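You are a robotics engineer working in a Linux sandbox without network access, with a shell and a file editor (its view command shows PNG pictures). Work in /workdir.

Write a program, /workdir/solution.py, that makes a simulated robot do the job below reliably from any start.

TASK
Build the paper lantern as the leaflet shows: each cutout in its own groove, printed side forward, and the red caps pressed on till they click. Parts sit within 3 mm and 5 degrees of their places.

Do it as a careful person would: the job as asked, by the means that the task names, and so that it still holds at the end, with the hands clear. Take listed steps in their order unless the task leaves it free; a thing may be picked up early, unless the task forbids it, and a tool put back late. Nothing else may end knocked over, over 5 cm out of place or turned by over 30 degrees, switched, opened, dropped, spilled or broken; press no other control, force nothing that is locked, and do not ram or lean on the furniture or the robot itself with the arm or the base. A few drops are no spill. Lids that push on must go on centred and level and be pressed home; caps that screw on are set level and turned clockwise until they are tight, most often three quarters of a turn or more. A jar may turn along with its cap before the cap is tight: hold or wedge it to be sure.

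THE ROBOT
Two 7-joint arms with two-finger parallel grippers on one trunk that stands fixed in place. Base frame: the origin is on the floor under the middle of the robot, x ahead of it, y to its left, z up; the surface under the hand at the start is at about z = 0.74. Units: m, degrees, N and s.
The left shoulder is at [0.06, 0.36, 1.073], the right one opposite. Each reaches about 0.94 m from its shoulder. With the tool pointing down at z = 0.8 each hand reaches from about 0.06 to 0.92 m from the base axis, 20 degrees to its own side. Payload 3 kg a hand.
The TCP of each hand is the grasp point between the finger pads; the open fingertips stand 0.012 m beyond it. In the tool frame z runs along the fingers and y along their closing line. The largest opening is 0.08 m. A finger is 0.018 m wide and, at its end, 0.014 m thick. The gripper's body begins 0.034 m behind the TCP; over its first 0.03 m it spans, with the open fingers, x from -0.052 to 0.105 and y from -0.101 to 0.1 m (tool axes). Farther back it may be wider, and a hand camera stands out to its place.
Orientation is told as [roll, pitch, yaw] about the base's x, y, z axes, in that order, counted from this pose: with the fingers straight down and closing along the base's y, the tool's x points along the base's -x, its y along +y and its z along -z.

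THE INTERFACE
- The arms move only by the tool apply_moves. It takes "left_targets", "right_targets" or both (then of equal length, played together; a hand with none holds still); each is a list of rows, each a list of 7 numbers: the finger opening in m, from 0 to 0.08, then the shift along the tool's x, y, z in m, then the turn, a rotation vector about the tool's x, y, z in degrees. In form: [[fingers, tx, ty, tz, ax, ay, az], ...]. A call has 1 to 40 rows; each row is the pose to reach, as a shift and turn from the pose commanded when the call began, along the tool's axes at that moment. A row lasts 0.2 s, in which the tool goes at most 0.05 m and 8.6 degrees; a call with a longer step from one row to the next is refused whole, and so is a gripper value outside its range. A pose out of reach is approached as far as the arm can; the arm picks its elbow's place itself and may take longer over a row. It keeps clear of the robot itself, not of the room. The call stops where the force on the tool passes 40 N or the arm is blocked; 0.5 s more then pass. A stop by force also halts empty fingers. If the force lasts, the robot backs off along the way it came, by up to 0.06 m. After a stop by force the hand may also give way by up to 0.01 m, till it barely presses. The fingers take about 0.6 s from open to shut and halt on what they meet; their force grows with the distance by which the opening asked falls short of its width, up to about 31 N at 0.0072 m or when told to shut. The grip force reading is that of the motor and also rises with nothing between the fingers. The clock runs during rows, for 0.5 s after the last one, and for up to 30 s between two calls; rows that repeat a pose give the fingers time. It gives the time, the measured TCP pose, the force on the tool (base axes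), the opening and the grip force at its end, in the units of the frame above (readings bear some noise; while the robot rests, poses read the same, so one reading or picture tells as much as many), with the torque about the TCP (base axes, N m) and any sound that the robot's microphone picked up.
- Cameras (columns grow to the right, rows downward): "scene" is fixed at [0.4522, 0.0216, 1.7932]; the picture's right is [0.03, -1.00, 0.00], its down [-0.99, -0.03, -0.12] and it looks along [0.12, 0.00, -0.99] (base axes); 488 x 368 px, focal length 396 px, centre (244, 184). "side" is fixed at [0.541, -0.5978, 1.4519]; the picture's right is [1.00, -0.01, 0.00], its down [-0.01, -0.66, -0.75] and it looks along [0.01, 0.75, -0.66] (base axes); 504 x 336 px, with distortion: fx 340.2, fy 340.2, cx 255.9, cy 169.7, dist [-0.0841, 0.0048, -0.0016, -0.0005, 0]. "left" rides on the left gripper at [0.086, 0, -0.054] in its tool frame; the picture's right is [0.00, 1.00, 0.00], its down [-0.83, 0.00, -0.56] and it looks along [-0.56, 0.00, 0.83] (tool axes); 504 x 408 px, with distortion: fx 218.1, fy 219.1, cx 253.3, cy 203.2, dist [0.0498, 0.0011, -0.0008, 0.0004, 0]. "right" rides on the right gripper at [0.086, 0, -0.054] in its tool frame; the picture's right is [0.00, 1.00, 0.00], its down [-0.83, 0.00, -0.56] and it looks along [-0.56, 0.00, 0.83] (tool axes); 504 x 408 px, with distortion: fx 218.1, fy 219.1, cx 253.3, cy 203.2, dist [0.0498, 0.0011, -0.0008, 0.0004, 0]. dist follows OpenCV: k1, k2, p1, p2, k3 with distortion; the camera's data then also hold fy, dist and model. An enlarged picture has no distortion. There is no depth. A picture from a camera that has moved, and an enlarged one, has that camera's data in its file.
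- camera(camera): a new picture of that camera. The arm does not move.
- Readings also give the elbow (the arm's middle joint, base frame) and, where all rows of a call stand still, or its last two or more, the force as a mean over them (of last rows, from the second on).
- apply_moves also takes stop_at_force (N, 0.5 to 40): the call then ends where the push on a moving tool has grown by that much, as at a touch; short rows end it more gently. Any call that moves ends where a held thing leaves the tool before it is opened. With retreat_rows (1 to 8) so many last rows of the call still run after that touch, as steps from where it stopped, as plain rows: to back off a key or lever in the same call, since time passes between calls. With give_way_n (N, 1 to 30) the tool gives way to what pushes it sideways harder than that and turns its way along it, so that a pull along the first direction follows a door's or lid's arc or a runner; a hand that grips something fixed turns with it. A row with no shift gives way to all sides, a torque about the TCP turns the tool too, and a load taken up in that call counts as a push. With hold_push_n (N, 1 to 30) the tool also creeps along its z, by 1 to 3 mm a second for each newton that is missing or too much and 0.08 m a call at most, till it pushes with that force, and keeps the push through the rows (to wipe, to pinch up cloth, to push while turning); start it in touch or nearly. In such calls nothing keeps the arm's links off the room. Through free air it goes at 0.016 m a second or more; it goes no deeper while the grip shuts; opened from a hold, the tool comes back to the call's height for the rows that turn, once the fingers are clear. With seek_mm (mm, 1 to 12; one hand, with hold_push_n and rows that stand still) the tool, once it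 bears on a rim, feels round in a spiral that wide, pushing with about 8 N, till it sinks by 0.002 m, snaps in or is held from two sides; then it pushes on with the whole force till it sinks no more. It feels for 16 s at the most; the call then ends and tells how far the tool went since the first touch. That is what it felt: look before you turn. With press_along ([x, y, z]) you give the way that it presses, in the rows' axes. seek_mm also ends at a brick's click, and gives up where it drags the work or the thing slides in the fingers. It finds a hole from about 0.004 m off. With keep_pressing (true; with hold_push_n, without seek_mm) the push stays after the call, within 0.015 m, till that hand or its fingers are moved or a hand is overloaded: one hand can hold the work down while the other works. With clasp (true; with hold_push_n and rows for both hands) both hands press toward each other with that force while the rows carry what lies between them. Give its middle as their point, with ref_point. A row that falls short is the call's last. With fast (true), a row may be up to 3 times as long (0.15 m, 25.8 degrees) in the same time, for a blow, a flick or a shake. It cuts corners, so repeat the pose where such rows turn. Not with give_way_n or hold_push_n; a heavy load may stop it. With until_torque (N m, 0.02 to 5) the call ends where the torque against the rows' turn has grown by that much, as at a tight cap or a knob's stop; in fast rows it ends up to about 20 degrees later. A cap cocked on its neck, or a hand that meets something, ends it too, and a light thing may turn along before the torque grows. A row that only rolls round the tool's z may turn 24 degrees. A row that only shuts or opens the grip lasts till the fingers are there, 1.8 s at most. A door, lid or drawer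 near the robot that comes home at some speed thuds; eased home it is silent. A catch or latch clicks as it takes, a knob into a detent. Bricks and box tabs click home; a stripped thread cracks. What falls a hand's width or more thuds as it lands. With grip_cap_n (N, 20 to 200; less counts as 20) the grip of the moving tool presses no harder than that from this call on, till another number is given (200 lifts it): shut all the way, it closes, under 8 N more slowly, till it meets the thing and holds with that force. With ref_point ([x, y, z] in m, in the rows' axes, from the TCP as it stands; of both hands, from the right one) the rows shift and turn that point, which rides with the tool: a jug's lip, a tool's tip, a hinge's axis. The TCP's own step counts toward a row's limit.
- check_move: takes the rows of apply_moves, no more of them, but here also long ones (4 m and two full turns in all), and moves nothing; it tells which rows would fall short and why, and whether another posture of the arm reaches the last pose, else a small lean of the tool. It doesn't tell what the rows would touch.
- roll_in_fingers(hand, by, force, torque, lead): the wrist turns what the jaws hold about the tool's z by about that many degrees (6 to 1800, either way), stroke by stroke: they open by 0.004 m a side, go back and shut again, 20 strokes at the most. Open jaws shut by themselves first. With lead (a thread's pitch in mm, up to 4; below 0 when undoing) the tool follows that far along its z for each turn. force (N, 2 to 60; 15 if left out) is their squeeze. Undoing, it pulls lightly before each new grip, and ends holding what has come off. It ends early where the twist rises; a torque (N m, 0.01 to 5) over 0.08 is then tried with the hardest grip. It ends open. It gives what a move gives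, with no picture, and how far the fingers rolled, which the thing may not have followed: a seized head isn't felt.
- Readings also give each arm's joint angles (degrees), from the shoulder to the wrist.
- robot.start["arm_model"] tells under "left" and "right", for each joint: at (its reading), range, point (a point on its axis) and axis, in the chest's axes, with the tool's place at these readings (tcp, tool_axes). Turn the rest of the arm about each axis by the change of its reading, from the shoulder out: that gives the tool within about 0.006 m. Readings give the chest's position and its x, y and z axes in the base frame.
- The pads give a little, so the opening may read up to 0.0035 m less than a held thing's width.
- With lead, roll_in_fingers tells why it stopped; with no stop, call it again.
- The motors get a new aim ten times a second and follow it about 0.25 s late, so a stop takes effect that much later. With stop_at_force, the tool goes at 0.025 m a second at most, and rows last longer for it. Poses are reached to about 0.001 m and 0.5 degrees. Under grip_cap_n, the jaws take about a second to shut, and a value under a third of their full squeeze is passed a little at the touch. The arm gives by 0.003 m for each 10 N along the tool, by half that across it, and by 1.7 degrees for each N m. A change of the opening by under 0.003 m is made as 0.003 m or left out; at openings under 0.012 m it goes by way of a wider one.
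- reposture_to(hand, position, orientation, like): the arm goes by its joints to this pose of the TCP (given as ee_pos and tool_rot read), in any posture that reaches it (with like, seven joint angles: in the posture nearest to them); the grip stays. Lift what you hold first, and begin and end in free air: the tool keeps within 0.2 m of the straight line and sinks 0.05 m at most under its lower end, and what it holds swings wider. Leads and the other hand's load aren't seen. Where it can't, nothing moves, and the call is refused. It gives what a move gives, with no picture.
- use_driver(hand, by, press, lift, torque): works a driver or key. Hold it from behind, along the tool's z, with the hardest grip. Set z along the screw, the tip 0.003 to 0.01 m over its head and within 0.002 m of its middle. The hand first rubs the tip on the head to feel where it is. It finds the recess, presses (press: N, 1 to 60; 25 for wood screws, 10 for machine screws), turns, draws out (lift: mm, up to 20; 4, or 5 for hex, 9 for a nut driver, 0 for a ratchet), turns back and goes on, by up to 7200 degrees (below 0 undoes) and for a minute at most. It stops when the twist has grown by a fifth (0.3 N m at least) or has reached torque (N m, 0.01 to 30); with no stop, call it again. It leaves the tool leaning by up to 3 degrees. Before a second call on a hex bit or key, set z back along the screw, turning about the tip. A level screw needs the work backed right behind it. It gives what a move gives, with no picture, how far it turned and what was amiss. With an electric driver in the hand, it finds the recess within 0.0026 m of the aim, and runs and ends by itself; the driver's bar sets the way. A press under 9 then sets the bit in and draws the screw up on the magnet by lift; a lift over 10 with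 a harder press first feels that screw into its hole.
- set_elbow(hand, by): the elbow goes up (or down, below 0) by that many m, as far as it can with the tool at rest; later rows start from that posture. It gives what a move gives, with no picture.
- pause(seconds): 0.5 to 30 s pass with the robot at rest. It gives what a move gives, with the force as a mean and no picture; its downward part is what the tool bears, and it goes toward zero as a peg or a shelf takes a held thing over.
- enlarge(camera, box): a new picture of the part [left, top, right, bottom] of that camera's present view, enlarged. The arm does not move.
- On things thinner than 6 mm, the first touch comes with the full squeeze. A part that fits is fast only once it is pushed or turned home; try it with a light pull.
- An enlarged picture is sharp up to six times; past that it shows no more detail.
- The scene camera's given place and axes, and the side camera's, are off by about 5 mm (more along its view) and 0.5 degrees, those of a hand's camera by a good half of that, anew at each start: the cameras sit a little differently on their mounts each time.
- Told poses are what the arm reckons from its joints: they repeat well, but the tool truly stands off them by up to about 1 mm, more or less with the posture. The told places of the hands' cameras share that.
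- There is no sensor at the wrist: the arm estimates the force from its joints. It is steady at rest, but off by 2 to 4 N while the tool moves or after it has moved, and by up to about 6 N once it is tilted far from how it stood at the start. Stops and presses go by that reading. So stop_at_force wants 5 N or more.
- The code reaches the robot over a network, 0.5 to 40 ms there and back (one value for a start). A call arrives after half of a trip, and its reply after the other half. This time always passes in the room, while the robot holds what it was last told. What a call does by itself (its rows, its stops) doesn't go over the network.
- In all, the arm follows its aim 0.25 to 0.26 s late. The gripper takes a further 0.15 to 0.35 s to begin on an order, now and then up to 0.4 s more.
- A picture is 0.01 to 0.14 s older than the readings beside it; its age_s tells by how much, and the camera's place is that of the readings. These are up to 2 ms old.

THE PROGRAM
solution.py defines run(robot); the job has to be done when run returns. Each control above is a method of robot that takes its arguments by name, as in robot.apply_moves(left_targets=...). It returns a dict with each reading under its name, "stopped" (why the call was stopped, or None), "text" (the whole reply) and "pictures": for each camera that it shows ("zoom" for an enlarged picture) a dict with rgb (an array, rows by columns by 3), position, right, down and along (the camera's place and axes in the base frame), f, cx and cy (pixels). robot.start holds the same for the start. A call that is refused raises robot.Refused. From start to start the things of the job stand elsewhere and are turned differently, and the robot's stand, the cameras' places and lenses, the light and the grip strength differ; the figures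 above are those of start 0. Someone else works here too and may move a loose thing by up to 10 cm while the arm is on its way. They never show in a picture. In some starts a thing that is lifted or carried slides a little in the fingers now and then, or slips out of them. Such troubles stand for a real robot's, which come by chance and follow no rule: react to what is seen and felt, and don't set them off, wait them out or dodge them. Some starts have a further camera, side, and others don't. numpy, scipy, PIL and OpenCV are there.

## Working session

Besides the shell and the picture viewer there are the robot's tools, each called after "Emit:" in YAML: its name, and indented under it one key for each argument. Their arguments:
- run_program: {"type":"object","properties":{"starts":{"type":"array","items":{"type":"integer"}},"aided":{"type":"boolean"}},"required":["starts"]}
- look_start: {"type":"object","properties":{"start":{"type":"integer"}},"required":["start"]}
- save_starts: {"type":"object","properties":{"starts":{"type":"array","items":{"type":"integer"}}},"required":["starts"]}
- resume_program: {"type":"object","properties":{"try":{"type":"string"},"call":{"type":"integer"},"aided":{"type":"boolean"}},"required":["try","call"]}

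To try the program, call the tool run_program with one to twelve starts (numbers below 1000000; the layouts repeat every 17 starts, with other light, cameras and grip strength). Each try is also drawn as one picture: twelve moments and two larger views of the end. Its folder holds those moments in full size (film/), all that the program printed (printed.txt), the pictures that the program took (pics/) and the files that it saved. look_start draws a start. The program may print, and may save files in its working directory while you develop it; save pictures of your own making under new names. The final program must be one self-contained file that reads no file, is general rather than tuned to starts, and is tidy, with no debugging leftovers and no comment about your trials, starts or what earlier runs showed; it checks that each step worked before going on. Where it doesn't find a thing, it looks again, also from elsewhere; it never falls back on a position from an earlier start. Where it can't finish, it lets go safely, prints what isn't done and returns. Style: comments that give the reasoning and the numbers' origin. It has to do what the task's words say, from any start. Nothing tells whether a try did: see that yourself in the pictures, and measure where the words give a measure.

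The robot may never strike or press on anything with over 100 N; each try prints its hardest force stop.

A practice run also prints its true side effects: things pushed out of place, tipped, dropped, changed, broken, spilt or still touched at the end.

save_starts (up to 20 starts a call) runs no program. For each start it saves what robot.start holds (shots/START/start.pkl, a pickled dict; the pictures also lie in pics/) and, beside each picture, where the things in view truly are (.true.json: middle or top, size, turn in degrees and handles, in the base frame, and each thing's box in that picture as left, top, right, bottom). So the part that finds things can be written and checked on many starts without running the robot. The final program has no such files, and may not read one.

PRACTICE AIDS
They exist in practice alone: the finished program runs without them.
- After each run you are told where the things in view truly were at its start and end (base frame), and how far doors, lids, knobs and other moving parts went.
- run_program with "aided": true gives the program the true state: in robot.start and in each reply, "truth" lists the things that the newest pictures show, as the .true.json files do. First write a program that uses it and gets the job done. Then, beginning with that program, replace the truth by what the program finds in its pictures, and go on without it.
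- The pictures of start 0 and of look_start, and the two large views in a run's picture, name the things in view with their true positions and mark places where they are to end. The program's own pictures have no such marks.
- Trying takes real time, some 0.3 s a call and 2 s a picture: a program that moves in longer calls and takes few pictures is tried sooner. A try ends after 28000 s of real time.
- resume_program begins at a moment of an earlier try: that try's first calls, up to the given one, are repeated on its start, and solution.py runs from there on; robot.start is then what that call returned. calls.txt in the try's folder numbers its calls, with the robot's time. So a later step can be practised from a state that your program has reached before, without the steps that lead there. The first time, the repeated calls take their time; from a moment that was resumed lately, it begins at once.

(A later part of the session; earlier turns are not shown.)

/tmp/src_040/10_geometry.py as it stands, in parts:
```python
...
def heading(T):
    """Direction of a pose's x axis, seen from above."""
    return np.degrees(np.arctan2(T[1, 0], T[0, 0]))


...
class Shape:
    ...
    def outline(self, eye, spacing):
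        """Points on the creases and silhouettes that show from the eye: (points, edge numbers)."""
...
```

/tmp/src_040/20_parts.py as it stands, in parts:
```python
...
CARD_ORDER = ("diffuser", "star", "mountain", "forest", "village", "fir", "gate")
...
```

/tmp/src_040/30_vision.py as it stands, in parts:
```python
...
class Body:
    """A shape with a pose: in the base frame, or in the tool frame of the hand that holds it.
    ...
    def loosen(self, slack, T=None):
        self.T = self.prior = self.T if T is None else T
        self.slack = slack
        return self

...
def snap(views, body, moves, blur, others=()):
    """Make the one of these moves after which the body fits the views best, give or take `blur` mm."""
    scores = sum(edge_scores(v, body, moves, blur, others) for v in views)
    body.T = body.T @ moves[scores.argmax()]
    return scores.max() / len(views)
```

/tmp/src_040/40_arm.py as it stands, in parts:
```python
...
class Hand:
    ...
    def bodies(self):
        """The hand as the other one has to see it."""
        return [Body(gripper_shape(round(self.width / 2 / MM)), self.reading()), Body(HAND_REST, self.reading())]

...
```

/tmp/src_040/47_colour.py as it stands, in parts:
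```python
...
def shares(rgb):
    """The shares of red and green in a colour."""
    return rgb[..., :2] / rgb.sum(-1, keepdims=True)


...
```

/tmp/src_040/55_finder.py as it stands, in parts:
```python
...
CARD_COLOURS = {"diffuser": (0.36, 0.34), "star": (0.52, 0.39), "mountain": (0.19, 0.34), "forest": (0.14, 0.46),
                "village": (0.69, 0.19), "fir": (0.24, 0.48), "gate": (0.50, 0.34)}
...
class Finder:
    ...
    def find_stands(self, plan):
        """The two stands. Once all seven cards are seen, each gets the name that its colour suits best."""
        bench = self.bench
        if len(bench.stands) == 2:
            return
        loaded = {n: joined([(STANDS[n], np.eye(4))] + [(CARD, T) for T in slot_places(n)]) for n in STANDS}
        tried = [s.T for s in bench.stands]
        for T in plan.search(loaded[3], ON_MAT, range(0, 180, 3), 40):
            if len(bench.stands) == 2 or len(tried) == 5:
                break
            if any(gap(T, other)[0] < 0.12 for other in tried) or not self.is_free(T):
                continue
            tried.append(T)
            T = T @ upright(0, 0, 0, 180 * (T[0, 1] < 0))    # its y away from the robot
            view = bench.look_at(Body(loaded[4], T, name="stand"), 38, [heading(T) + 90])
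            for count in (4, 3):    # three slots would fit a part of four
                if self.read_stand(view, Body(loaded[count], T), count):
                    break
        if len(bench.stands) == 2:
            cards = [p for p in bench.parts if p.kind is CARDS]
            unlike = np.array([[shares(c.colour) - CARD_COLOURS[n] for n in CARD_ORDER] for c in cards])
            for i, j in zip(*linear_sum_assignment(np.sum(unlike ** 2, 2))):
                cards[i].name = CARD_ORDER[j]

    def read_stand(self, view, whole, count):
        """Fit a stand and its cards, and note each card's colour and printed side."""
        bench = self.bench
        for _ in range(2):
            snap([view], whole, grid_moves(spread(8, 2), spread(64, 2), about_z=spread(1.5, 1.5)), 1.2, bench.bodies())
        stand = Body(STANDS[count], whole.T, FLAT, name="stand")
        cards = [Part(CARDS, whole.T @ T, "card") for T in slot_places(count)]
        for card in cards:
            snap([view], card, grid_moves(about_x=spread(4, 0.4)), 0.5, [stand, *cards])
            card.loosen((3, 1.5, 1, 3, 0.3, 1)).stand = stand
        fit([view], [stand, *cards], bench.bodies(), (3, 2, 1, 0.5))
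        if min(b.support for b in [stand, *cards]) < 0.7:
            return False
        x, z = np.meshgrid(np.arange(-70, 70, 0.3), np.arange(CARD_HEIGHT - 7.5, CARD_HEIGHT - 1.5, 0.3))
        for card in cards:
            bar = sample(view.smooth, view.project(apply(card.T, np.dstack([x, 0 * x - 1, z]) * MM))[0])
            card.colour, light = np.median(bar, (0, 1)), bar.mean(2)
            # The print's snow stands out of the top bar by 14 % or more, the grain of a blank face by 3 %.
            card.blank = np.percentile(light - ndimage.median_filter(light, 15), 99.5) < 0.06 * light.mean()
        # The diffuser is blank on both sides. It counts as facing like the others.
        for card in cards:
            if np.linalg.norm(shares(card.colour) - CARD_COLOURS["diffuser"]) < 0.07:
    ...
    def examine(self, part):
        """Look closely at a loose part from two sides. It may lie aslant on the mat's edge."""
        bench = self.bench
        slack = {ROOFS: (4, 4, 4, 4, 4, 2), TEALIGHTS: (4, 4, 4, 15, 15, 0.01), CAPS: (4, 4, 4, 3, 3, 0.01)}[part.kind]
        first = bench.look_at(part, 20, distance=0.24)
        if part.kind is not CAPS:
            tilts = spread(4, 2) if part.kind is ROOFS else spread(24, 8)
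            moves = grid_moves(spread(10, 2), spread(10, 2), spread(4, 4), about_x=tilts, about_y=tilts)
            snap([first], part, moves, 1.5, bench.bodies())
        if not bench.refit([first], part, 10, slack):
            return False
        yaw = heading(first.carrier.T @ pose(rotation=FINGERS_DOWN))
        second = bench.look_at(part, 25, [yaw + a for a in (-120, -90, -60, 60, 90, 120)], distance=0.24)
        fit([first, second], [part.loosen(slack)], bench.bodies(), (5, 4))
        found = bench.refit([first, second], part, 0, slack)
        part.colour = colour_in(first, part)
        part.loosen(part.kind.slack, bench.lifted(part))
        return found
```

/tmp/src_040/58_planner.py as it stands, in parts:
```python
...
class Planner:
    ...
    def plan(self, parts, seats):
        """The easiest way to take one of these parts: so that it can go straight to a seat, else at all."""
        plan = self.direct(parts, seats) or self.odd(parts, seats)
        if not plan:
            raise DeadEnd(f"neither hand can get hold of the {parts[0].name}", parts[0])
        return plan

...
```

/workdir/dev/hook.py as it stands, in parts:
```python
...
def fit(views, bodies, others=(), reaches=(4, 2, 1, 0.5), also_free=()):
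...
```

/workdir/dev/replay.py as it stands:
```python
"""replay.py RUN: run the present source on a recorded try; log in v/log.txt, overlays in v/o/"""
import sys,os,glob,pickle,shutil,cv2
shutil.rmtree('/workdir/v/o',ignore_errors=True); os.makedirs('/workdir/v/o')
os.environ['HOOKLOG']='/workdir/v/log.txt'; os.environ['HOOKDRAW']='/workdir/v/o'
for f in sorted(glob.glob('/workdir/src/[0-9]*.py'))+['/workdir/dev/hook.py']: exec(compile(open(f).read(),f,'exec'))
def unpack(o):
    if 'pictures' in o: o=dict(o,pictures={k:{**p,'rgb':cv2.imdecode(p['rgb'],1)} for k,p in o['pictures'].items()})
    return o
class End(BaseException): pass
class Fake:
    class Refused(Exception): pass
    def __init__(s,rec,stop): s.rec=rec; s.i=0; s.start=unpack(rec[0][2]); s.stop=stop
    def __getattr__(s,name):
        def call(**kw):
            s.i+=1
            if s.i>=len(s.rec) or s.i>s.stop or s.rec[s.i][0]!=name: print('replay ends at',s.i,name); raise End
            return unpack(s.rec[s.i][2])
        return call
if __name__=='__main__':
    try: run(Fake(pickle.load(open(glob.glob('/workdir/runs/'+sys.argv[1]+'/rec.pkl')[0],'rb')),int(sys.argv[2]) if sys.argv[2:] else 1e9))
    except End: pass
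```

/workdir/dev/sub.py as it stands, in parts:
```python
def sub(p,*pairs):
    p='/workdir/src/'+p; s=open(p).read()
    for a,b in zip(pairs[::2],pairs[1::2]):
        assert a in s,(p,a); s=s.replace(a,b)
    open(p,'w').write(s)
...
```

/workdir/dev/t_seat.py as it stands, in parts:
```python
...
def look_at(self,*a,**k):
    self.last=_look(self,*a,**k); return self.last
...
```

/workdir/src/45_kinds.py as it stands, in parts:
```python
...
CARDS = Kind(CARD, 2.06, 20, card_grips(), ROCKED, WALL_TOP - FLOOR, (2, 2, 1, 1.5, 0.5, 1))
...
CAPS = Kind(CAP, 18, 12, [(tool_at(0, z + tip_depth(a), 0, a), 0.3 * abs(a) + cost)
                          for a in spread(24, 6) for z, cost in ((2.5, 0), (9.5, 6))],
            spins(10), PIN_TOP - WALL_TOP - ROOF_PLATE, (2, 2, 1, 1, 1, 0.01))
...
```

View /workdir/v/a.jpg

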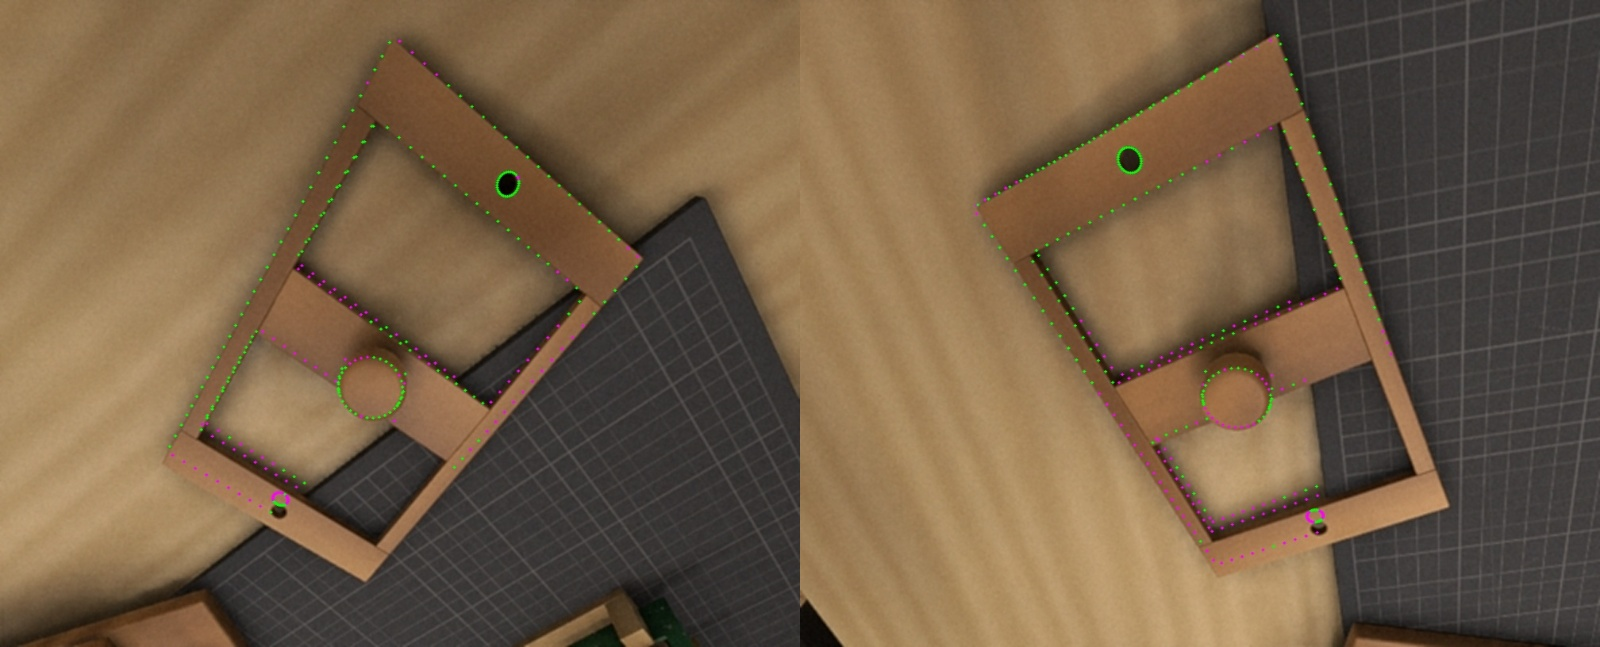

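```bash
cd /workdir && cat dev/sub.py && python - <<'E'
exec(open('dev/sub.py').read())
sub('55_finder.py',
'''            view = bench.look_at(Body(loaded[4], T, name="stand"), 38, [heading(T) + 90])
''','''            slant = (38, 32, 44)[len(plan.views) % 3]    # a second try puts another ground behind the cards
            view = bench.look_at(Body(loaded[4], T, name="stand"), slant, [heading(T) + 90])
''',
'''        if len(bench.stands) == 2:
            cards = [p for p in bench.parts if p.kind is CARDS]
            unlike = np.array([[shares(c.colour) - CARD_COLOURS[n] for n in CARD_ORDER] for c in cards])
            for i, j in zip(*linear_sum_assignment(np.sum(unlike ** 2, 2))):
                cards[i].name = CARD_ORDER[j]
''','''        cards = [p for p in bench.parts if p.kind is CARDS]
        if len(cards) == len(CARD_ORDER):
            unlike = np.array([[shares(c.colour) - CARD_COLOURS[n] for n in CARD_ORDER] for c in cards])
            for i, j in zip(*linear_sum_assignment(np.sum(unlike ** 2, 2))):
                cards[i].name = CARD_ORDER[j]
        elif len(bench.stands) == 2:    # one of them was misread: read both again
            bench.stands, bench.parts = [], [p for p in bench.parts if p not in cards]
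''',
'''        if min(b.support for b in [stand, *cards]) < 0.7:
            return False
''','''        # Blur merges the two edges of a card's top, which leaves 60 % of its outline. Chance gives up to 50 %.
        if min(b.support for b in [stand, *cards]) < 0.54:
            return False
''',
'''        first = bench.look_at(part, 20, distance=0.24)
        if part.kind is not CAPS:
''','''        first = bench.look_at(part, 20, distance=0.24)
        others = bench.bodies(bench.mat)    # the mat would hide an end that is guessed too low
        if part.kind is not CAPS:
''',
'''            snap([first], part, moves, 1.5, bench.bodies())
''','''            snap([first], part, moves, 1.5, others)
''',
'''        fit([first, second], [part.loosen(slack)], bench.bodies(), (5, 4))
''','''        fit([first, second], [part.loosen(slack)], others, (5, 4))
''')
E
python dev/replay.py 040_start128 36 ; grep -n -E "roof" v/log.txt | cut -c1-200 | head -20
for f in runs/0[23]*/log.txt runs/04*/log.txt; do awk -v f=$f '/examine roof/{c=1} /examine tealight/{c=0} c&&/fit \[[0-9]+, [0-9]+\] roof/{l=$0} END{if(l)print f,l}' $f; done | awk '$NF>1' | cut -c1-170
```

```text
def sub(p,*pairs):
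    p='/workdir/src/'+p; s=open(p).read()
    for a,b in zip(pairs[::2],pairs[1::2]):
        assert a in s,(p,a); s=s.replace(a,b)
    open(p,'w').write(s)
def between(p,a,b,new):
    p='/workdir/src/'+p; s=open(p).read(); i=s.index(a); j=s.index(b,i) if b else len(s)
    open(p,'w').write(s[:i]+new+s[j:])
replay ends at 37 apply_moves
45: 30  57.5 examine roof
47: 32  61.2   fit [32] roof 0.89/402 moved [-0.3 0.1 0.3][0.3 -3.2 0.2] at [502.9 377.9 744.4] 105.7 tilt 3.7
49: 34  64.4   fit [32, 34] roof 0.84/876 moved [-0.1 -0.0 -0.4][-0.2 0.1 0.0] at [503.0 377.8 744.0] 105.7 tilt 3.9
50: 34  64.4   fit [32, 34] roof 0.92/802 moved [-0.0 0.1 -0.3][0.0 0.0 0.0] at [503.0 377.8 743.8] 105.7 tilt 3.9
runs/020_start5/log.txt  37  70.1   fit [35, 37] roof 0.82/974 moved [-0.1 0.1 -0.1][0.1 -0.2 -0.0] at [509.7 229.7 745.1] 163.2 tilt 3.8
runs/023_start5/log.txt  37  69.3   fit [35, 37] roof 0.82/969 moved [-0.1 0.1 -0.1][0.1 -0.2 -0.0] at [509.6 229.9 745.1] 163.2 tilt 3.8
runs/024_start10/log.txt  37  70.9   fit [35, 37] roof 0.95/949 moved [-0.1 -0.2 -0.3][0.2 0.1 -0.0] at [568.2 348.7 745.0] 26.0 tilt 3.9
runs/026_start6/log.txt  38  71.6   fit [36, 38] roof 0.89/942 moved [0.1 0.2 -0.1][0.1 -0.1 0.0] at [559.2 315.5 744.8] 9.4 tilt 3.7
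runs/031_start40/log.txt  38  73.2   fit [36, 38] roof 0.92/927 moved [0.1 0.1 0.1][0.3 -0.0 -0.0] at [558.5 315.7 745.0] 9.6 tilt 3.7
runs/031_start6/log.txt  38  73.3   fit [36, 38] roof 0.90/946 moved [0.3 0.1 -0.2][0.0 -0.2 0.0] at [559.1 315.4 744.7] 9.4 tilt 3.7
runs/033_start107/log.txt  38  71.0   fit [36, 38] roof 0.90/972 moved [0.0 0.0 -0.1][-0.1 -0.2 -0.1] at [509.7 231.3 745.2] 163.2 tilt 3.6
runs/033_start108/log.txt  38  71.7   fit [36, 38] roof 0.88/925 moved [-0.0 0.2 -0.1][0.3 0.0 -0.0] at [558.0 315.6 744.6] 9.3 tilt 3.6
runs/033_start110/log.txt  34  63.1   fit [32, 34] roof 0.91/937 moved [-0.0 0.0 0.0][-0.0 -0.0 0.0] at [506.3 363.7 744.6] 164.9 tilt 3.7
runs/033_start111/log.txt 311 483.2   fit [309, 311] roof 0.89/909 moved [0.0 0.0 0.0][0.1 0.0 -0.0] at [503.0 376.4 744.5] 105.7 tilt 4.3
runs/034_start112/log.txt  37  71.3   fit [35, 37] roof 0.93/950 moved [-0.1 -0.1 -0.3][0.1 0.2 -0.0] at [567.1 348.9 745.0] 26.0 tilt 3.8
runs/034_start115/log.txt  38  72.2   fit [36, 38] roof 0.91/888 moved [-0.1 0.3 -0.2][0.1 0.0 0.0] at [563.2 349.0 745.2] 136.2 tilt 3.8
runs/034_start116/log.txt  34  64.4   fit [32, 34] roof 0.93/950 moved [0.1 0.2 -0.4][-0.1 -0.1 -0.0] at [521.7 303.4 745.4] 5.6 tilt 4.5
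runs/037_start112/log.txt  37  71.7   fit [35, 37] roof 0.93/951 moved [-0.1 -0.1 -0.3][0.2 0.2 -0.1] at [567.3 348.7 744.9] 26.0 tilt 3.7
runs/037_start13/log.txt  38  71.6   fit [36, 38] roof 0.89/900 moved [-0.1 0.3 -0.3][0.2 0.0 0.0] at [563.5 349.4 745.2] 136.4 tilt 3.9
runs/037_start6/log.txt  38  71.6   fit [36, 38] roof 0.91/933 moved [0.0 -0.0 -0.0][0.1 -0.0 -0.0] at [559.1 315.4 744.6] 9.4 tilt 3.7
runs/037_start8/log.txt  34  63.6   fit [32, 34] roof 0.85/908 moved [-0.3 -0.1 0.4][-0.4 -0.2 -0.1] at [509.5 363.5 744.7] 164.9 tilt 3.8
runs/038_start112/log.txt  37  68.2   fit [35, 37] roof 0.93/954 moved [-0.0 -0.1 -0.2][0.2 0.1 -0.1] at [567.4 348.7 745.1] 26.0 tilt 3.8
runs/038_start6/log.txt 576 1165.3   fit [574, 576] roof 0.89/942 moved [0.0 0.0 0.0][0.0 -0.0 0.0] at [558.8 315.3 744.7] 9.3 tilt 3.8
runs/038_start8/log.txt  34  61.3   fit [32, 34] roof 0.85/905 moved [-0.2 0.2 -0.1][0.1 -0.2 -0.0] at [509.5 363.5 744.5] 164.9 tilt 3.9
runs/039_start14/log.txt  34  60.4   fit [32, 34] roof 0.92/944 moved [-0.1 0.2 -0.7][-0.2 -0.2 -0.0] at [521.7 304.3 745.2] 5.5 tilt 4.4
runs/039_start9/log.txt  60 101.4   fit [58, 60] roof 0.65/704 moved [-0.1 -0.2 -0.5][0.8 0.4 0.3] at [502.2 376.9 739.1] 105.3 tilt 4.5
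runs/040_start124/log.txt  37  69.7   fit [35, 37] roof 0.88/949 moved [-0.1 0.2 -0.2][0.1 -0.3 -0.1] at [510.6 229.9 745.1] 163.3 tilt 3.8
runs/040_start125/log.txt  38  71.5   fit [36, 38] roof 0.93/953 moved [0.3 0.2 -0.4][0.0 -0.2 0.0] at [556.3 315.8 744.6] 9.4 tilt 3.6
runs/040_start127/log.txt  34  63.3   fit [32, 34] roof 0.88/913 moved [-0.1 0.0 -0.0][-0.3 -0.1 -0.0] at [508.0 362.2 745.0] 165.0 tilt 3.7
runs/040_start128/log.txt 346 586.2   fit [344, 346] roof 0.91/891 moved [0.0 0.0 0.0][0.1 0.0 -0.0] at [503.0 377.9 744.0] 105.6 tilt 4.2
runs/040_start129/log.txt  43  81.4   fit [41, 43] roof 0.95/952 moved [-0.1 -0.2 -0.2][0.2 0.2 -0.1] at [566.4 348.2 745.2] 25.9 tilt 3.7
runs/040_start132/log.txt  38  70.0   fit [36, 38] roof 0.89/899 moved [-0.0 0.2 -0.3][0.2 0.0 0.0] at [564.9 348.3 745.2] 136.3 tilt 3.9
runs/040_start133/log.txt  34  63.1   fit [32, 34] roof 0.92/941 moved [-0.1 -0.2 -0.3][-0.1 -0.1 0.0] at [518.9 303.5 744.9] 5.5 tilt 4.3
runs/041_start5/log.txt  37  67.0   fit [35, 37] roof 0.83/947 moved [-0.0 0.4 -0.4][0.4 -0.2 -0.0] at [509.7 229.7 745.3] 163.2 tilt 3.8
```

```bash
cd /workdir && for r in 040_start124 040_start125 040_start127 040_start132 040_start133 039_start9 041_start5 040_start131 040_start126; do python dev/replay.py $r 48 >/dev/null; echo $r; grep -E "fit \[[0-9, ]+\] (roof|tealight|stand)" v/log.txt | awk '{for(i=1;i<=NF;i++) if($i ~ /^(roof|tealight|stand)$/) printf "%s:%s ",substr($i,1,2),$(i+1)} END{print ""}'; done
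```

```text
040_start124
st:0.99/100 st:0.99/100 st:0.99/101 ro:0.90/435 ro:0.77/987 ro:0.88/948 te:1.00/93 te:0.99/182 te:1.00/185 te:1.00/93 te:0.99/205 te:1.00/205 
040_start125
st:0.99/72 st:0.97/72 st:0.96/72 ro:0.93/526 ro:0.77/984 ro:0.93/953 te:1.00/89 te:0.98/182 te:0.99/182 te:1.00/90 te:0.99/182 te:0.99/183 
040_start127
st:0.87/101 st:0.87/101 st:0.93/101 ro:0.88/420 ro:0.77/940 ro:0.88/914 te:1.00/88 te:1.00/185 te:0.99/186 te:1.00/91 te:0.93/183 te:0.99/183 
040_start132
st:0.98/101 st:0.81/101 st:0.81/101 ro:0.93/434 ro:0.75/935 ro:0.88/899 te:1.00/89 te:0.99/184 te:1.00/185 te:1.00/88 te:0.94/180 te:0.98/181 
040_start133
st:0.97/72 st:0.97/72 st:0.92/48 ro:0.95/508 ro:0.79/969 ro:0.92/941 te:0.65/72 te:0.86/176 te:1.00/182 te:1.00/90 te:0.96/182 te:0.99/182 
039_start9
st:0.96/72 st:0.96/72 st:0.95/83 ro:0.64/321 ro:0.44/409 te:0.83/65 te:0.95/181 te:1.00/182 te:0.52/82 te:0.45/82 
041_start5
st:0.96/72 st:0.96/72 st:0.70/99 ro:0.91/433 ro:0.73/986 ro:0.83/947 te:1.00/93 te:1.00/187 te:1.00/187 te:1.00/92 te:1.00/205 te:1.00/204 
040_start131
st:0.96/72 st:0.96/72 st:0.81/69 ro:0.91/420 ro:0.79/975 ro:0.92/840 te:1.00/89 te:0.99/183 te:1.00/183 te:1.00/89 te:0.98/183 te:1.00/183 
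040_start126
st:0.83/96 st:0.97/72 st:0.97/72 ro:0.95/349 ro:0.84/810 ro:0.95/704 te:1.00/89 te:0.99/181 te:1.00/180 te:0.86/77 te:0.98/191 te:1.00/191 
```

```bash
cd /workdir && cat src/60_builder.py
```

```text
# ----------------------------------------------------------------------------------------------
# Building
# ----------------------------------------------------------------------------------------------

ALIGNED = 0.6    # degrees. Any turn of the tool misses by about 0.3, so a smaller error is only made up for by a shift


def in_frame(x, y, z, yaws):
    return [upright(x * MM, y * MM, z * MM, yaw) for yaw in yaws]


def between_pads(part, held):
    """The pads turn a part square to them and bring it to the middle."""
    axis = held[:3, 1] if part.kind is CARDS else held[:3, 2]
    squared = (0, np.sign(axis[1]), 0) if part.kind is CARDS else axis * (1, 0, 1)
    held = pose(rotation=swing(axis, unit(squared))) @ held
    return shifted(held, (0, -held[1, 3], 0))


class Builder:
    def __init__(self, robot):
        self.bench = Bench(robot)
        self.finder, self.planner = Finder(self.bench), Planner(self.bench)

    # -- Taking a part

    def take(self, plan):
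        """Look at the part from above and again from just over it, since it may have been moved; then lift it.
        One that needs an odd grip may not show from there, but has just been searched for."""
        bench, part, hand = self.bench, plan.part, plan.hand
        corners = apply(part.T, part.shape.bounds)
        astray = part.kind is CARDS and not part.stand    # edge-on it would tell less than the search has
        bench.rise(hand)
        hand.opening = opening_for(part, plan.width)
        bench.travel(hand, shifted(backed(part.T @ plan.grasp, APPROACH[-1]), UP * 0.05))
        views = [] if astray else [hand.look(corners)]
        for body in filter(None, (part.stand, part)):
            if views and not bench.refit(views, body, 6) and not plan.odd:
                raise Trouble(f"the {body.name} isn't where it was", body)
        if not hand.move(backed(part.T @ plan.grasp, APPROACH[-1]), rest=2, stop_at_force=TOUCH):
            raise Trouble(f"something is in the way above the {part.name}", part)
        if views:
            views.append(hand.look(corners))
            if not (bench.refit(views[-1:], part, enough=0.55) and bench.refit(views, part) or plan.odd):
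                raise Trouble(f"the {part.name} isn't where it was", part.stand or part)
            part.T = bench.lifted(part)
        self.close_on(plan)
        part.rested_at = hand.T @ part.T
        if astray:
            hand.move(shifted(hand.T, 0.06 * self.planner.way_out(hand)), step=0.005, give_way_n=TOUCH)
        bench.rise(hand)

    def close_on(self, plan):
        """Go the last bit along the fingers and shut them on the part."""
        part, hand, grasp = plan.part, plan.hand, plan.part.T @ plan.grasp
        hand.move(backed(grasp, 0.025))
        if part.kind is CARDS and plan.width != CARDS.width:
            # Across a bar: till it lies on the middle of the pads, or the fingertips touch what it lies on.
            free = hand.move(backed(grasp, -7 * MM), step=0.002, stop_at_force=5)
        else:
            free = hand.move(grasp, rest=2, stop_at_force=TOUCH)
        if not free:    # fingertips that bear on something would jam as they shut
            hand.move(backed(hand.T, 0.4 * MM), rest=1)
        # A touch in the last 4 mm is the floor's, or the force reading's drift; one on the part comes sooner.
        x, y, z = (inverse(grasp) @ hand.T)[:3, 3] / MM
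        arrived = np.hypot(x, y) < 2.5 and z > -4
        if arrived:
            hand.set_opening(0.0)
        # The pads give by up to 3.5 mm, and may turn a round part to its usual width. On nothing they read under 1 mm.
        least = (plan.width if part.kind is CARDS else min(plan.width, part.kind.width)) - 4
        if not arrived or not least < hand.width / MM < plan.width + 2.5:
            hand.set_opening(opening_for(part, plan.width))
            hand.move(backed(grasp, APPROACH[-1]), step=0.01)
            raise Trouble(f"the fingers {'missed' if arrived else 'met something at'} the {part.name}", part)
        held = inverse(hand.reading()) @ part.T
        part.loosen(part.kind.slack, between_pads(part, held) if plan.width == part.kind.width else held)
        part.hand, part.stand, part.seat, part.shown, part.odd_grip = hand, None, None, False, plan.odd
        hand.held, hand.held_width = part, hand.width

    # -- Taking it anew, if it can't be set in as it is held

    def set_down(self, hand, T=None):
        """Set the held part down with the tool at this pose, else where it was taken from."""
        part = hand.held
        T = part.rested_at @ inverse(part.T) if T is None else T
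        self.bench.travel(hand, T)
        hand.move(shifted(T, UP * 0.02), stop_at_force=TOUCH)
        hand.move(shifted(T, UP * -3 * MM), step=0.005, stop_at_force=TOUCH)
        hand.forget_load()
        hand.set_opening(hand.held_width + 13 * MM)
        hand.move(backed(hand.T, APPROACH[-1]), step=0.01)
        return part

    def hand_over(self, giver, seats):
        """Pass the held part to the other hand, which takes it as it is to be set in."""
        bench, part, taker = self.bench, giver.held, self.bench.other(giver)
        for _ in range(3):
            _, T, grip = self.planner.meeting(giver, part.T, self.planner.final_grips(taker, part.kind, seats), 8)
            if T is None:
                raise DeadEnd(f"the {taker.side} hand can't take the {part.name} over")
            bench.travel(giver, T)
            expected, bounds = giver.T @ part.T, part.shape.bounds
            corners, views = apply(expected, 1.4 * bounds - 0.4 * bounds.mean(0)), []
            taker.opening = WIDE_OPEN
            for viewpoint in viewpoints(giver.T, part.T, grip):
                bench.travel(taker, viewpoint, alone=False)
                views.append(taker.look(corners))
            views.append(giver.look(corners))
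            views[-1].blockers = []
            twin = Body(part.shape, expected, name=part.name)
            part.T = expected
            seen = self.finder.pin_down(views, part, twin, giver.bodies() + bench.bodies())
            part.T = inverse(giver.reading()) @ (twin.T if seen else expected)
            distance, angle = gap(twin.T @ grip, expected @ grip)
            if seen and distance < 0.025 and angle < 15:
                break
            self.step_back(taker)
        else:
            raise Trouble(f"the {part.name} can't be made out in the fingers")
        taker.opening = opening_for(part, part.kind.width)
        held, part.T = part.T, twin.T
        try:
            taker.move(backed(twin.T @ grip, APPROACH[-1]), rest=2)
            self.close_on(Plan(part, taker, grip, part.kind.width, False))
        except Trouble as trouble:
            part.T = held
            self.step_back(taker)
            raise Trouble(str(trouble))
        giver.held = None
        giver.set_opening(giver.held_width + 12 * MM)
        self.step_back(giver)
        return taker

    def step_back(self, hand):
        """Out from the meeting of the hands, and so far to the side that it can swing freely."""
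        clear = backed(hand.T, 0.07)
        hand.move(clear, shifted(clear, (0, 0.12 * hand.sign, 0)), step=0.02)
        self.bench.park(hand)

    # -- Watching the part in the fingers. It can only slide between the pads: along x, along z and about y

    def measure_load(self, hand, view):
        """Measure the held part, starting from its pose at the grasp (`prior`). The depth of a small thing shows
        poorly, so the simplest account that fits is taken: it has stayed, slid straight down, or turned as well."""
        part = hand.held
        view.blockers.remove(part)
        twin = Body(joined([(part.shape, part.prior)]), np.eye(4), hand=hand, name=part.name)
        snap([view], twin, grid_moves(z=np.arange(-3, 18, 0.3)), 0.4)
        slid = abs(twin.T[2, 3]) > 1.2 * MM
        twin.loosen((0.7, 0.4, 0.4, 0.5, 1, 0.5), twin.T if slid else np.eye(4))
        fit([view], [twin], reaches=(1.2, 0.8, 0.4))
        if twin.support < 0.75:
            slides = grid_moves(spread(6, 1.5), z=spread(12, 1.5), about_y=spread(24, 2))
            # With only its end left between the pads, it can rock and spin too.
            rocks = grid_moves(z=spread(6, 1.5), about_x=spread(8, 1), about_z=spread(6, 1.5))
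            fine = grid_moves(spread(1, 0.5), z=spread(1.5, 0.5), about_y=spread(3, 1))
            for moves, blur in ((slides, 0.9), (rocks, 0.9), (slides, 0.9), (fine, 0.3)):
                snap([view], twin, moves, blur)
            fit([view], [twin.loosen((2, 0.7, 2, 2, 4, 2))], reaches=(4, 2.5, 1.5, 1, 0.6, 0.4))
        if twin.support < 0.6:
            part.odd_grip = True
            raise Trouble(f"the {part.name} can't be made out in the fingers")
        part.T = twin.T @ part.prior

    def card_in_place(self, hand, view):
        """The hand's camera sees its card edge-on: all that tells is where the near end's two corners are."""
        card = hand.held
        view.blockers.remove(card)
        x = np.sign((inverse(card.T) @ MOUNT)[0, 3]) * CARD_HALF
        lines = [((x, y - 0.2, z), (x, y + 0.2, z)) for y in (-0.4, 0, 0.4) for z in (0, CARD_HEIGHT)]
        corners = Body(Shape(lines=lines), card.prior, (0.6, 0.01, 0.6, 0.01, 0.2, 0.01), hand, "corners")
        # Black out all of another hue than the card's end, so that edges behind it don't pass for its corners.
        own = sample(view.smooth, view.project(apply(view.place(corners), [(x * MM, 0, CARD_HEIGHT / 2 * MM)]))[0])
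        unlike = np.linalg.norm((tint(view.smooth) - tint(own))[..., :2], axis=2, keepdims=True)
        view.smooth *= np.clip(2 - unlike / 3, 0, 1)
        fit([view], [corners], reaches=(1.5, 0.8))
        card.T = corners.T
        return corners.support > 0.8

    def show_card(self, hand):
        """Hold the card before the other hand's camera, which sees its face and so how it has slid."""
        bench, card = self.bench, hand.held
        other = bench.other(hand)
        other.opening = WIDE_OPEN
        bench.travel(hand, pose((0.42, 0.06 * hand.sign, 1.08), FINGERS_DOWN))
        bench.travel(other, eye_pose(np.array([0.42, 0.30 * other.sign, 1.17]), -90 * other.sign, -20), alone=False)
        twin = Body(joined([(CARD, card.T)]), hand.reading(), name=card.name)
        view = other.look(apply(twin.T, twin.shape.bounds), margin=25)
        holder = hand.bodies()
        for reach, step, blur in ((16, 2, 1.5), (2, 0.5, 0.5)):
            snap([view], twin, grid_moves(spread(reach / 2, step), z=spread(reach, step),
                                          about_y=spread(1.25 * reach, step)), blur, holder)
        fit([view], [twin.loosen((3, 0.7, 3, 0.2, 2, 0.2))], holder, (2, 1, 0.6))
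        if twin.support < 0.6:
            raise Trouble(f"the {card.name} can't be made out in the fingers")
        # One arm's told pose may be 2 mm off in the other's camera, so the card is measured from the finger on it.
        tool = Body(finger_back(other.sign), hand.reading(), (2, 0.01, 2, 0.01, 0.01, 0.01), name="finger")
        fit([view], [tool], reaches=(2, 1.2, 0.6))
        card.loosen(card.slack, between_pads(card, inverse(tool.T) @ twin.T @ card.T))

    # -- Setting it in

    def sight(self, hand, seat, reach=0.0):
        """Measure the frame and the held part in the same pictures, so that the camera's errors cancel."""
        part, frame = hand.held, self.bench.frame
        load = apply(hand.T @ part.T, part.shape.bounds)
        views = [hand.look(np.vstack([load, apply(frame.T, FRAME.bounds)]))]
        if part.kind is CARDS:
            end = np.sign((inverse(part.T) @ MOUNT)[0, 3])
            near = np.array([[end * CARD_HALF, 0, 0], [end * CARD_HALF, 0, CARD_HEIGHT]]) * MM
            views.append(hand.look(apply(hand.T @ part.T, near), 25))
        else:
            views.append(hand.look(np.vstack([load, apply(frame.T @ seat, part.shape.bounds)]), 25))
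        self.locate_frame(views, reach)
        if part.kind is not CARDS:
            self.measure_load(hand, views[-1])
        elif not self.card_in_place(hand, views[-1]) and not part.shown:
            before = part.prior
            self.show_card(hand)
            # If it hasn't slid, its corners just don't show against what lies behind them.
            distance, angle = gap(before, part.prior)
            if distance < 1.2 * MM and angle < 0.6:
                part.loosen(part.slack, before).shown = True
            return False
        return True

    def locate_frame(self, views, reach):
        bench = self.bench
        if not bench.refit(views, bench.frame, reach, FLAT, 0.55):
            raise Trouble("the frame isn't where it was", bench.frame)

    def above(self, hand, seat, height, aside=0.0):
        """The tool's pose that holds its part so many mm over the seat, and aside along the cards."""
        place, held = self.bench.frame.T @ pose((aside * MM, 0, height * MM)) @ seat, hand.held.T
        if gap(hand.T @ held, place)[1] > ALIGNED:
            return place @ inverse(held)
        return shifted(hand.T, place[:3, 3] - (hand.T @ held)[:3, 3])

    def aim(self, hand, seats):
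        """Bring the held part to 6 mm over the place where it enters the frame, and say which seat that is."""
        bench, part = self.bench, hand.held
        seat, far, height = None, True, part.kind.entry + 6
        askew = ALIGNED if part.kind in (CARDS, ROOFS) else 2    # a small part's tilt shows only to a degree or so
        for _ in range(10):
            if far:
                seat = self.planner.best_seat(hand, part.kind, part.T, seats, bench.room())[1]
                if seat is None:
                    part.odd_grip = True
                    raise Trouble(f"the {hand.side} hand can't bring the {part.name} to its place")
                bench.travel(hand, self.above(hand, seat, height))
            elif not hand.move(self.above(hand, seat, height), rest=2, stop_at_force=TOUCH):
                raise Trouble(f"something is in the way above the {part.name}'s place")
            far = not self.sight(hand, seat, 6 * far)
            distance, angle = gap(hand.T, self.above(hand, seat, height))
            if not far and distance < 1.5 * MM and angle < askew:
                return seat
        raise Trouble(f"the {part.name} can't be lined up")

    def set_in(self, hand, seats):
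        """Lower the held part onto its seat and let go."""
        bench, part, kind = self.bench, hand.held, hand.held.kind
        seat = self.aim(hand, seats)
        end = letting_go(kind, part.T) / MM
        # A card has 0.9 mm to spare at each end. If it keeps catching, later attempts aim beside the middle.
        aside = (0, 0, 0, 0.7, -0.7, 1.4, -1.4)[part.catches % 7]
        hand.move(self.above(hand, seat, kind.entry + 5, aside), rest=1)
        # All but the cards go on till they touch down. A cap rubs on its pin, so it may push harder.
        hand.clicks = 0
        hand.move(self.above(hand, seat, end - 3 * (kind is not CARDS), aside), step=0.005,
                  stop_at_force=2 * TOUCH if kind is CAPS else TOUCH)
        short = (inverse(bench.frame.T @ seat) @ hand.reading() @ part.T)[2, 3] / MM - end
        if short > (5 if kind is CAPS else 2.5):
            part.catches += 1
            part.shown = False    # the knock may have turned it in the fingers
            hand.move(shifted(hand.T, UP * (kind.entry + 6 - end - short) * MM), step=0.01)
            raise Trouble(f"the {part.name} caught {short:.0f} mm short of its seat")
        if kind is CAPS and not hand.clicks:
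            hand.move(hand.T, rest=8, hold_push_n=25)
        hand.forget_load()
        part.seat, part.T, part.clicked = seat, bench.frame.T @ seat, hand.clicks > 0
        hand.set_opening(max(kind.width + 9, 14) * MM)
        return part

    # -- Checking, and pressing home what isn't

    def seated(self, part, seat):
        """Look whether a part that was let go sits in this seat: aslant across the cards, so that its height shows."""
        bench, frame = self.bench, self.bench.frame
        twin = Body(part.shape, frame.T @ seat, name=part.name)
        close = bench.look_at(twin, 25, heading(frame.T) + np.array([60, 90, 120, 240, 270, 300]), None, 0.25, part)
        hand = next(h for h in bench.hands if h.mount is close.mount)
        self.locate_frame([close, hand.look(apply(frame.T, FRAME.bounds))], 3)
        last, place = part.T, frame.T @ seat
        found = bench.refit([close], part.loosen(part.kind.slack, place), 0, enough=0.72)    # empty, up to 0.57
        found = found and gap(part.T, place)[0] < 3 * MM and angle_between(part.T[:3, 2], place[:3, 2]) < 4
        part.T = place if found else last
        return found

    def press(self, part, force):
        """Push on the top of a part in the frame with shut fingertips."""
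        bench = self.bench
        top = bench.frame.T @ part.seat @ pose((0, 0, part.shape.bounds[:, 2].max() + FINGERTIP * MM))
        poses = [top @ tool_at(0, 0, spin, 0) for spin in range(0, 360, 30)]
        _, hand, T = min(((h.strain(T) + gap(h.T, T)[0], h, T) for h in bench.hands for T in poses), key=lambda o: o[0])
        bench.rise(hand)
        hand.opening, hand.clicks = 0.0, 0
        bench.travel(hand, shifted(T, UP * 0.03))
        hand.move(shifted(T, UP * -2 * MM), step=0.005, stop_at_force=TOUCH)
        hand.move(hand.T, rest=10, hold_push_n=force)
        part.clicked |= hand.clicks > 0
        hand.move(shifted(hand.T, UP * 0.04))

    def confirm(self, part):
        """Make sure of a part that has been set in. If it isn't there after all, it counts as lost."""
        if part.kind is CAPS and not part.clicked:
            self.press(part, 30)
        if not self.seated(part, part.seat):
            if part.kind is not TEALIGHTS:    # whose top is its flame
                self.press(part, 10)
            if not self.seated(part, part.seat):
                raise Trouble(f"the {part.name} doesn't sit in its place", part)
        if part.kind is CAPS and not part.clicked:
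            raise Trouble("the cap didn't click")

    # -- The leaflet's steps

    def find_again(self, body, seats):
        """Look for a thing that was dropped or moved. A part may even have fallen into its place."""
        if not isinstance(body, Part):
            return self.finder.follow(body)
        frame, body.seat = self.bench.frame, None
        under = min(seats, key=lambda seat: gap(frame.T @ seat, body.T))
        if np.linalg.norm((frame.T @ under - body.T)[:2, 3]) < 0.03 and self.seated(body, under):
            body.seat = under
            return
        self.finder.search(body, [frame.T @ seat for seat in seats[::9]])
        for seat in seats:
            off = inverse(frame.T @ seat) @ body.T
            x, y, z = off[:3, 3] / MM
            if np.hypot(x, y) < 3 and z < body.kind.entry / 2 and np.linalg.norm(rotvec(off)) < 7:
                body.seat = seat

    def bring(self, name, seats):
        """Go on with whatever it takes next to get a part of this name into one of the seats."""
        bench = self.bench
        hand = next((h for h in bench.hands if h.held), None)
        if not hand:
            plan = self.planner.plan([p for p in bench.parts if p.name == name and p.seat is None], seats)
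            self.take(plan)
            hand = plan.hand
        if hand.held.odd_grip and hand.held.needs_hand_over(-hand.held.T[2, :3]):
            hand = self.hand_over(hand, seats)
        elif hand.held.odd_grip:
            part = self.set_down(hand, self.planner.standing_place(hand))
            raise Trouble(f"the {name} had to be set down to be taken anew", part)
        return self.set_in(hand, seats)

    def install(self, name, seats):
        """Bring one part of this name to one of those seats that are free. After a trouble, go on from what is left."""
        taken = [p.seat for p in self.bench.parts if p.name == name and p.seat is not None]
        seats = [s for s in seats if all(gap(s, other)[0] > 0.01 for other in taken)]
        part, lost, dead_ends = None, None, 0
        for _ in range(14):
            try:
                if lost:
                    self.find_again(lost, seats)
                    part, lost = lost if isinstance(lost, Part) else part, None
                if not part or part.seat is None:
                    part = self.bring(name, seats)
                return self.confirm(part)
            except Trouble as trouble:
                print(f"A setback: {trouble}.")
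                lost = trouble.lost or lost
                dead_ends += isinstance(trouble, DeadEnd)
                if dead_ends == 3:
                    break
        raise Trouble(f"the {name} couldn't be built in")

    def build(self):
        """All the steps in the leaflet's order. However that ends, the hands then let go and get clear."""
        around = range(0, 360, 10)
        rings = [T for s in (-1, 1) for T in in_frame(s * RING_X, RING_Y, FLOOR, around)]
        pins = [T for s in (-1, 1) for T in in_frame(s * PIN_X, 0, WALL_TOP + ROOF_PLATE, around)]
        grooves = [(name, in_frame(0, (3 - i) * GROOVE_PITCH, FLOOR, [0])) for i, name in enumerate(CARD_ORDER)]
        walls = in_frame(0, 0, WALL_TOP, (0, 180))
        steps = [("tealight", rings)] * 2 + grooves + [("roof", walls)] + [("cap", pins)] * 2
        try:
            self.finder.survey()
            while steps:
                self.install(*steps[0])
                del steps[0]
            print("The lantern is built.")
        except Trouble as trouble:
            print(f"Stopping, since {trouble}. Not in place: {', '.join(name for name, _ in steps)}.")
        for hand in sorted(self.bench.hands, key=lambda h: not h.held):
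            try:
                if hand.held:
                    self.set_down(hand)
                self.bench.park(hand)
            except Trouble as trouble:
                print(f"The {hand.side} hand isn't clear, since {trouble}.")


def run(robot):
    Builder(robot).build()
```

```bash
cd /workdir && python dev/replay.py 039_start9 36 >/dev/null; grep -E "roof" v/log.txt | cut -c1-170;  grep -E "roof" runs/039_start9/log.txt | head -12 | cut -c1-170; ls v/o | tail -4; cat src/35_search.py; sed -n 1,200p src/20_parts.py | grep -n -i -A22 "def roof\|ROOF =" | head -50
```

```text
 30  53.8 examine roof
 32  57.1   fit [32] roof 0.64/321 moved [-0.3 0.1 -1.6][-0.6 0.9 -0.5] at [503.1 377.2 738.2] 105.6 tilt 5.5
 32  57.1 examine roof
 34  58.7   fit [34] roof 0.44/409 moved [0.6 -0.1 1.1][-0.2 -1.0 0.2] at [509.3 352.8 745.2] 105.6 tilt 4.3
 30  53.8 examine roof
 32  57.1   fit [32] roof 0.64/321 moved [-0.3 0.1 -1.6][-0.6 0.9 -0.5] at [503.1 377.2 738.2] 105.6 tilt 5.5
 32  57.1 examine roof
 34  58.7   fit [34] roof 0.40/399 moved [0.8 -0.2 2.4][-3.4 -0.7 -0.2] at [509.4 352.7 742.3] 105.8 tilt 6.3
 56  94.6 examine roof
 58  98.3   fit [58] roof 0.65/323 moved [0.1 0.6 1.9][-0.8 0.9 -0.4] at [502.8 377.4 737.8] 105.7 tilt 5.7
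 60 101.4   fit [58, 60] roof 0.61/687 moved [-0.0 0.4 1.8][0.2 0.1 -0.2] at [502.4 377.1 739.6] 105.4 tilt 5.4
 60 101.4   fit [58, 60] roof 0.65/704 moved [-0.1 -0.2 -0.5][0.8 0.4 0.3] at [502.2 376.9 739.1] 105.3 tilt 4.5
406 722.5 plan roof left grasp [0.0 0.0 22.1] lean 8 width 26 odd False tool tilt 5 cpu 0.1
409 728.0   fit [409] roof 0.93/508 moved [0.6 0.5 2.8][-0.3 3.8 -0.9] at [502.9 377.1 743.9] 105.5 tilt 4.1
411 733.9   fit [411] roof 0.90/393 moved [0.1 -0.0 -0.2][-0.1 0.1 -0.0] at [503.0 377.2 743.7] 105.5 tilt 4.3
411 733.9   fit [409, 411] roof 0.92/902 moved [0.0 0.0 0.0][0.0 0.0 -0.0] at [503.0 377.2 743.7] 105.5 tilt 4.2
030.jpg
032.jpg
034.jpg
036.jpg
class PlanView:
    """Pictures redrawn as from straight above, for finding a shape wherever and however it is turned."""

    CELL, CORNER, CELLS = 2 * MM, np.array([0.25, -0.6]), (400, 640)    # what the two arms reach

    def __init__(self, views):
        self.views, self.spectra = views, {}
        self.places = self.CORNER + np.stack(np.indices(self.CELLS), -1) * self.CELL

    def redrawn(self, view, z):
        """The picture as if all of it lay at the level z, and which cells it covers."""
        points = np.dstack([self.places, np.full(self.CELLS, z)])
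        pixels = view.project(points)[0]
        coarse = view.visible(points[2::4, 2::4].reshape(-1, 3), grow=3 * MM).reshape(np.array(self.CELLS) // 4)
        return sample(view.smooth, pixels), np.kron(ndimage.binary_erosion(coarse), np.ones((4, 4), bool))

    def spectrum(self, z):
        """Edges at the level z, as complex numbers of twice their direction: so both sides of a
        line agree, and edges that cross (the mat's grid, clutter) cancel."""
        key = round(z / MM)
        if key not in self.spectra:
            field, count = 0, 0.5
            for view in self.views:
                image, covered = self.redrawn(view, z)
                g = (cv2.Sobel(image, cv2.CV_32F, 0, 1) + 1j * cv2.Sobel(image, cv2.CV_32F, 1, 0)) / 8
                field = field + covered * (g * g).sum(2) / ((np.abs(g) ** 2).sum(2) + 10.0 ** 2)
                count = count + covered
            self.spectra[key] = fft.fft2(ndimage.gaussian_filter(field / count, 1.3).astype(np.complex64))
        return self.spectra[key]

    def search(self, shape, z, yaws, count):
        """The upright poses at which the shape's level rims lie best on edges, best first."""
        rim = shape.sharp & (np.abs(shape.a[:, 2] - shape.b[:, 2]) < 1e-6) & (
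            np.maximum(shape.n1[:, 2], shape.n2[:, 2]) > 0.9)
        a, b = shape.a[rim], shape.b[rim]
        counts = np.ceil(np.linalg.norm(b - a, axis=1) / self.CELL).astype(int)
        along = np.concatenate([(np.arange(c) + 0.5) / c for c in counts])
        steps = np.repeat(b - a, counts, axis=0)
        points = np.repeat(a, counts, axis=0) + along[:, None] * steps
        normals = -np.exp(2j * np.arctan2(steps[:, 1], steps[:, 0]))
        weights = np.linalg.norm(steps, axis=1) / np.repeat(counts, counts)
        levels = np.round(points[:, 2], 4)
        best, best_yaw = np.full(self.CELLS, -1.0), np.zeros(self.CELLS)
        for yaw in yaws:
            cells = np.round(apply(upright(0, 0, 0, yaw), points)[:, :2] / self.CELL).astype(int)
            product = 0
            for level in np.unique(levels):
                here, template = levels == level, np.zeros(self.CELLS, np.complex64)
                np.add.at(template, tuple(cells[here].T), (weights * normals)[here] * np.exp(2j * np.radians(yaw)))
                product = product + self.spectrum(z + level) * np.conj(fft.fft2(template))
            score = fft.ifft2(product).real / weights.sum()
            best_yaw[score > best], best = yaw, np.maximum(best, score)
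        peaks = np.argwhere(best == ndimage.maximum_filter(best, 9))
        peaks = sorted(map(tuple, peaks), key=lambda cell: -best[cell])[:count]
        return [upright(*self.places[cell], z, best_yaw[cell]) for cell in peaks]
60:def roof_shape():
61-    solids = [box(s * 72.1, s * 93, -56.9, 56.9, 0, ROOF_PLATE) for s in (-1, 1)]
62-    solids += [box(-72.1, 72.1, s * 49.1, s * 56.9, 0, ROOF_PLATE) for s in (-1, 1)]
63-    solids += [box(-14.9, 14.9, -49.1, 49.1, 0, ROOF_PLATE), lathe([(13, ROOF_PLATE), (13, 28.3), (12.6, 30)])]
64-    return Shape(solids, circle(-PIN_X, 0, ROOF_PLATE, 3.8) + circle(PIN_X, 0, ROOF_PLATE, 3.8))
65-
66-
67-def slot_places(count):
68-    """Where a stand holds its cards, in its own axes (which are a card's)."""
69-    return [pose((0, (k - (count - 1) / 2) * SLOT_PITCH * MM, STAND_FLOOR * MM)) for k in range(count)]
70-
71-
72-def stand_shape(count):
73-    """A plate with two rows of posts. The slots are 3.1 wide, and 5.8 at the mouth."""
74-    end = count * SLOT_PITCH / 2 - 4
75-    cuts = [-end] + [T[1, 3] / MM + d for T in slot_places(count) for d in (-1.55, 1.55)] + [end]
76-    posts = [rib(s * 47.9, s * 59.8, a, b, STAND_FLOOR, STAND_TOP, (1.35 * (a > -end), 1.35 * (b < end)), 2.7)
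77-             for s in (-1, 1) for a, b in zip(cuts[::2], cuts[1::2])]
78-    return Shape([box(-59.8, 59.8, -end, end, 0, STAND_FLOOR)] + posts)
79-
80-
81-FRAME = frame_shape(8)
82:ROOF = roof_shape()
83-ROOFED_FRAME = joined([(frame_shape(0), np.eye(4)), (ROOF, pose((0, 0, WALL_TOP * MM)))])    # the ribs lie in shadow
84-STANDS = {count: stand_shape(count) for count in (3, 4)}
85-CARD = Shape([box(-CARD_HALF, CARD_HALF, -1.03, 1.03, 0, CARD_HEIGHT)])
86-TEALIGHT = Shape([lathe([(17.4, 0), (18.46, 1.1), (18.46, 19.7), (17.6, 20.5)]),
87-                  lathe([(2.6, 20.5), (4.4, 26.4), (3.15, 33.4), (0.7, 39.1)], sides=16)], creased=False)
88-CAP = Shape([lathe([(9, 0), (9, 14.1), (8, 16.3), (6.8, 18.3), (4.7, 19.5), (2, 20)], sides=24)])
89-MAT = Shape([box(-390, 390, -160, 160, 0, MAT_HEIGHT)])
90-
91-FINGERTIP = 12.0    # beyond the TCP
92-
93-
94-@functools.lru_cache(maxsize=None)
95-def gripper_shape(half):
96-    """Fingers (opened by `half` each) and palm: what the hand's own camera sees of it."""
97-    solids = [Solid([rectangle(-21, 21, -96, 96, -34), rectangle(-25, 25, -105, 105, -45),
98-                     rectangle(-27, 27, -105, 105, -126)], False)]
99-    for s in (-1, 1):
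100-        def across(x, y0, y1, z):
101-            return rectangle(-x, x, s * (half + y0), s * (half + y1), z)
102-        solids += [Solid([across(9, 0, 14, FINGERTIP), across(9, 0, 14, -5.3)], False),
103-                   Solid([across(9, 7.5, 15.3, -5.3), across(10.5, 17.5, 26.5, -24)], False),
104-                   Solid([across(10.5, 10.5, 26.5, -23), across(10.5, 10.5, 26.5, -34)], False)]
```

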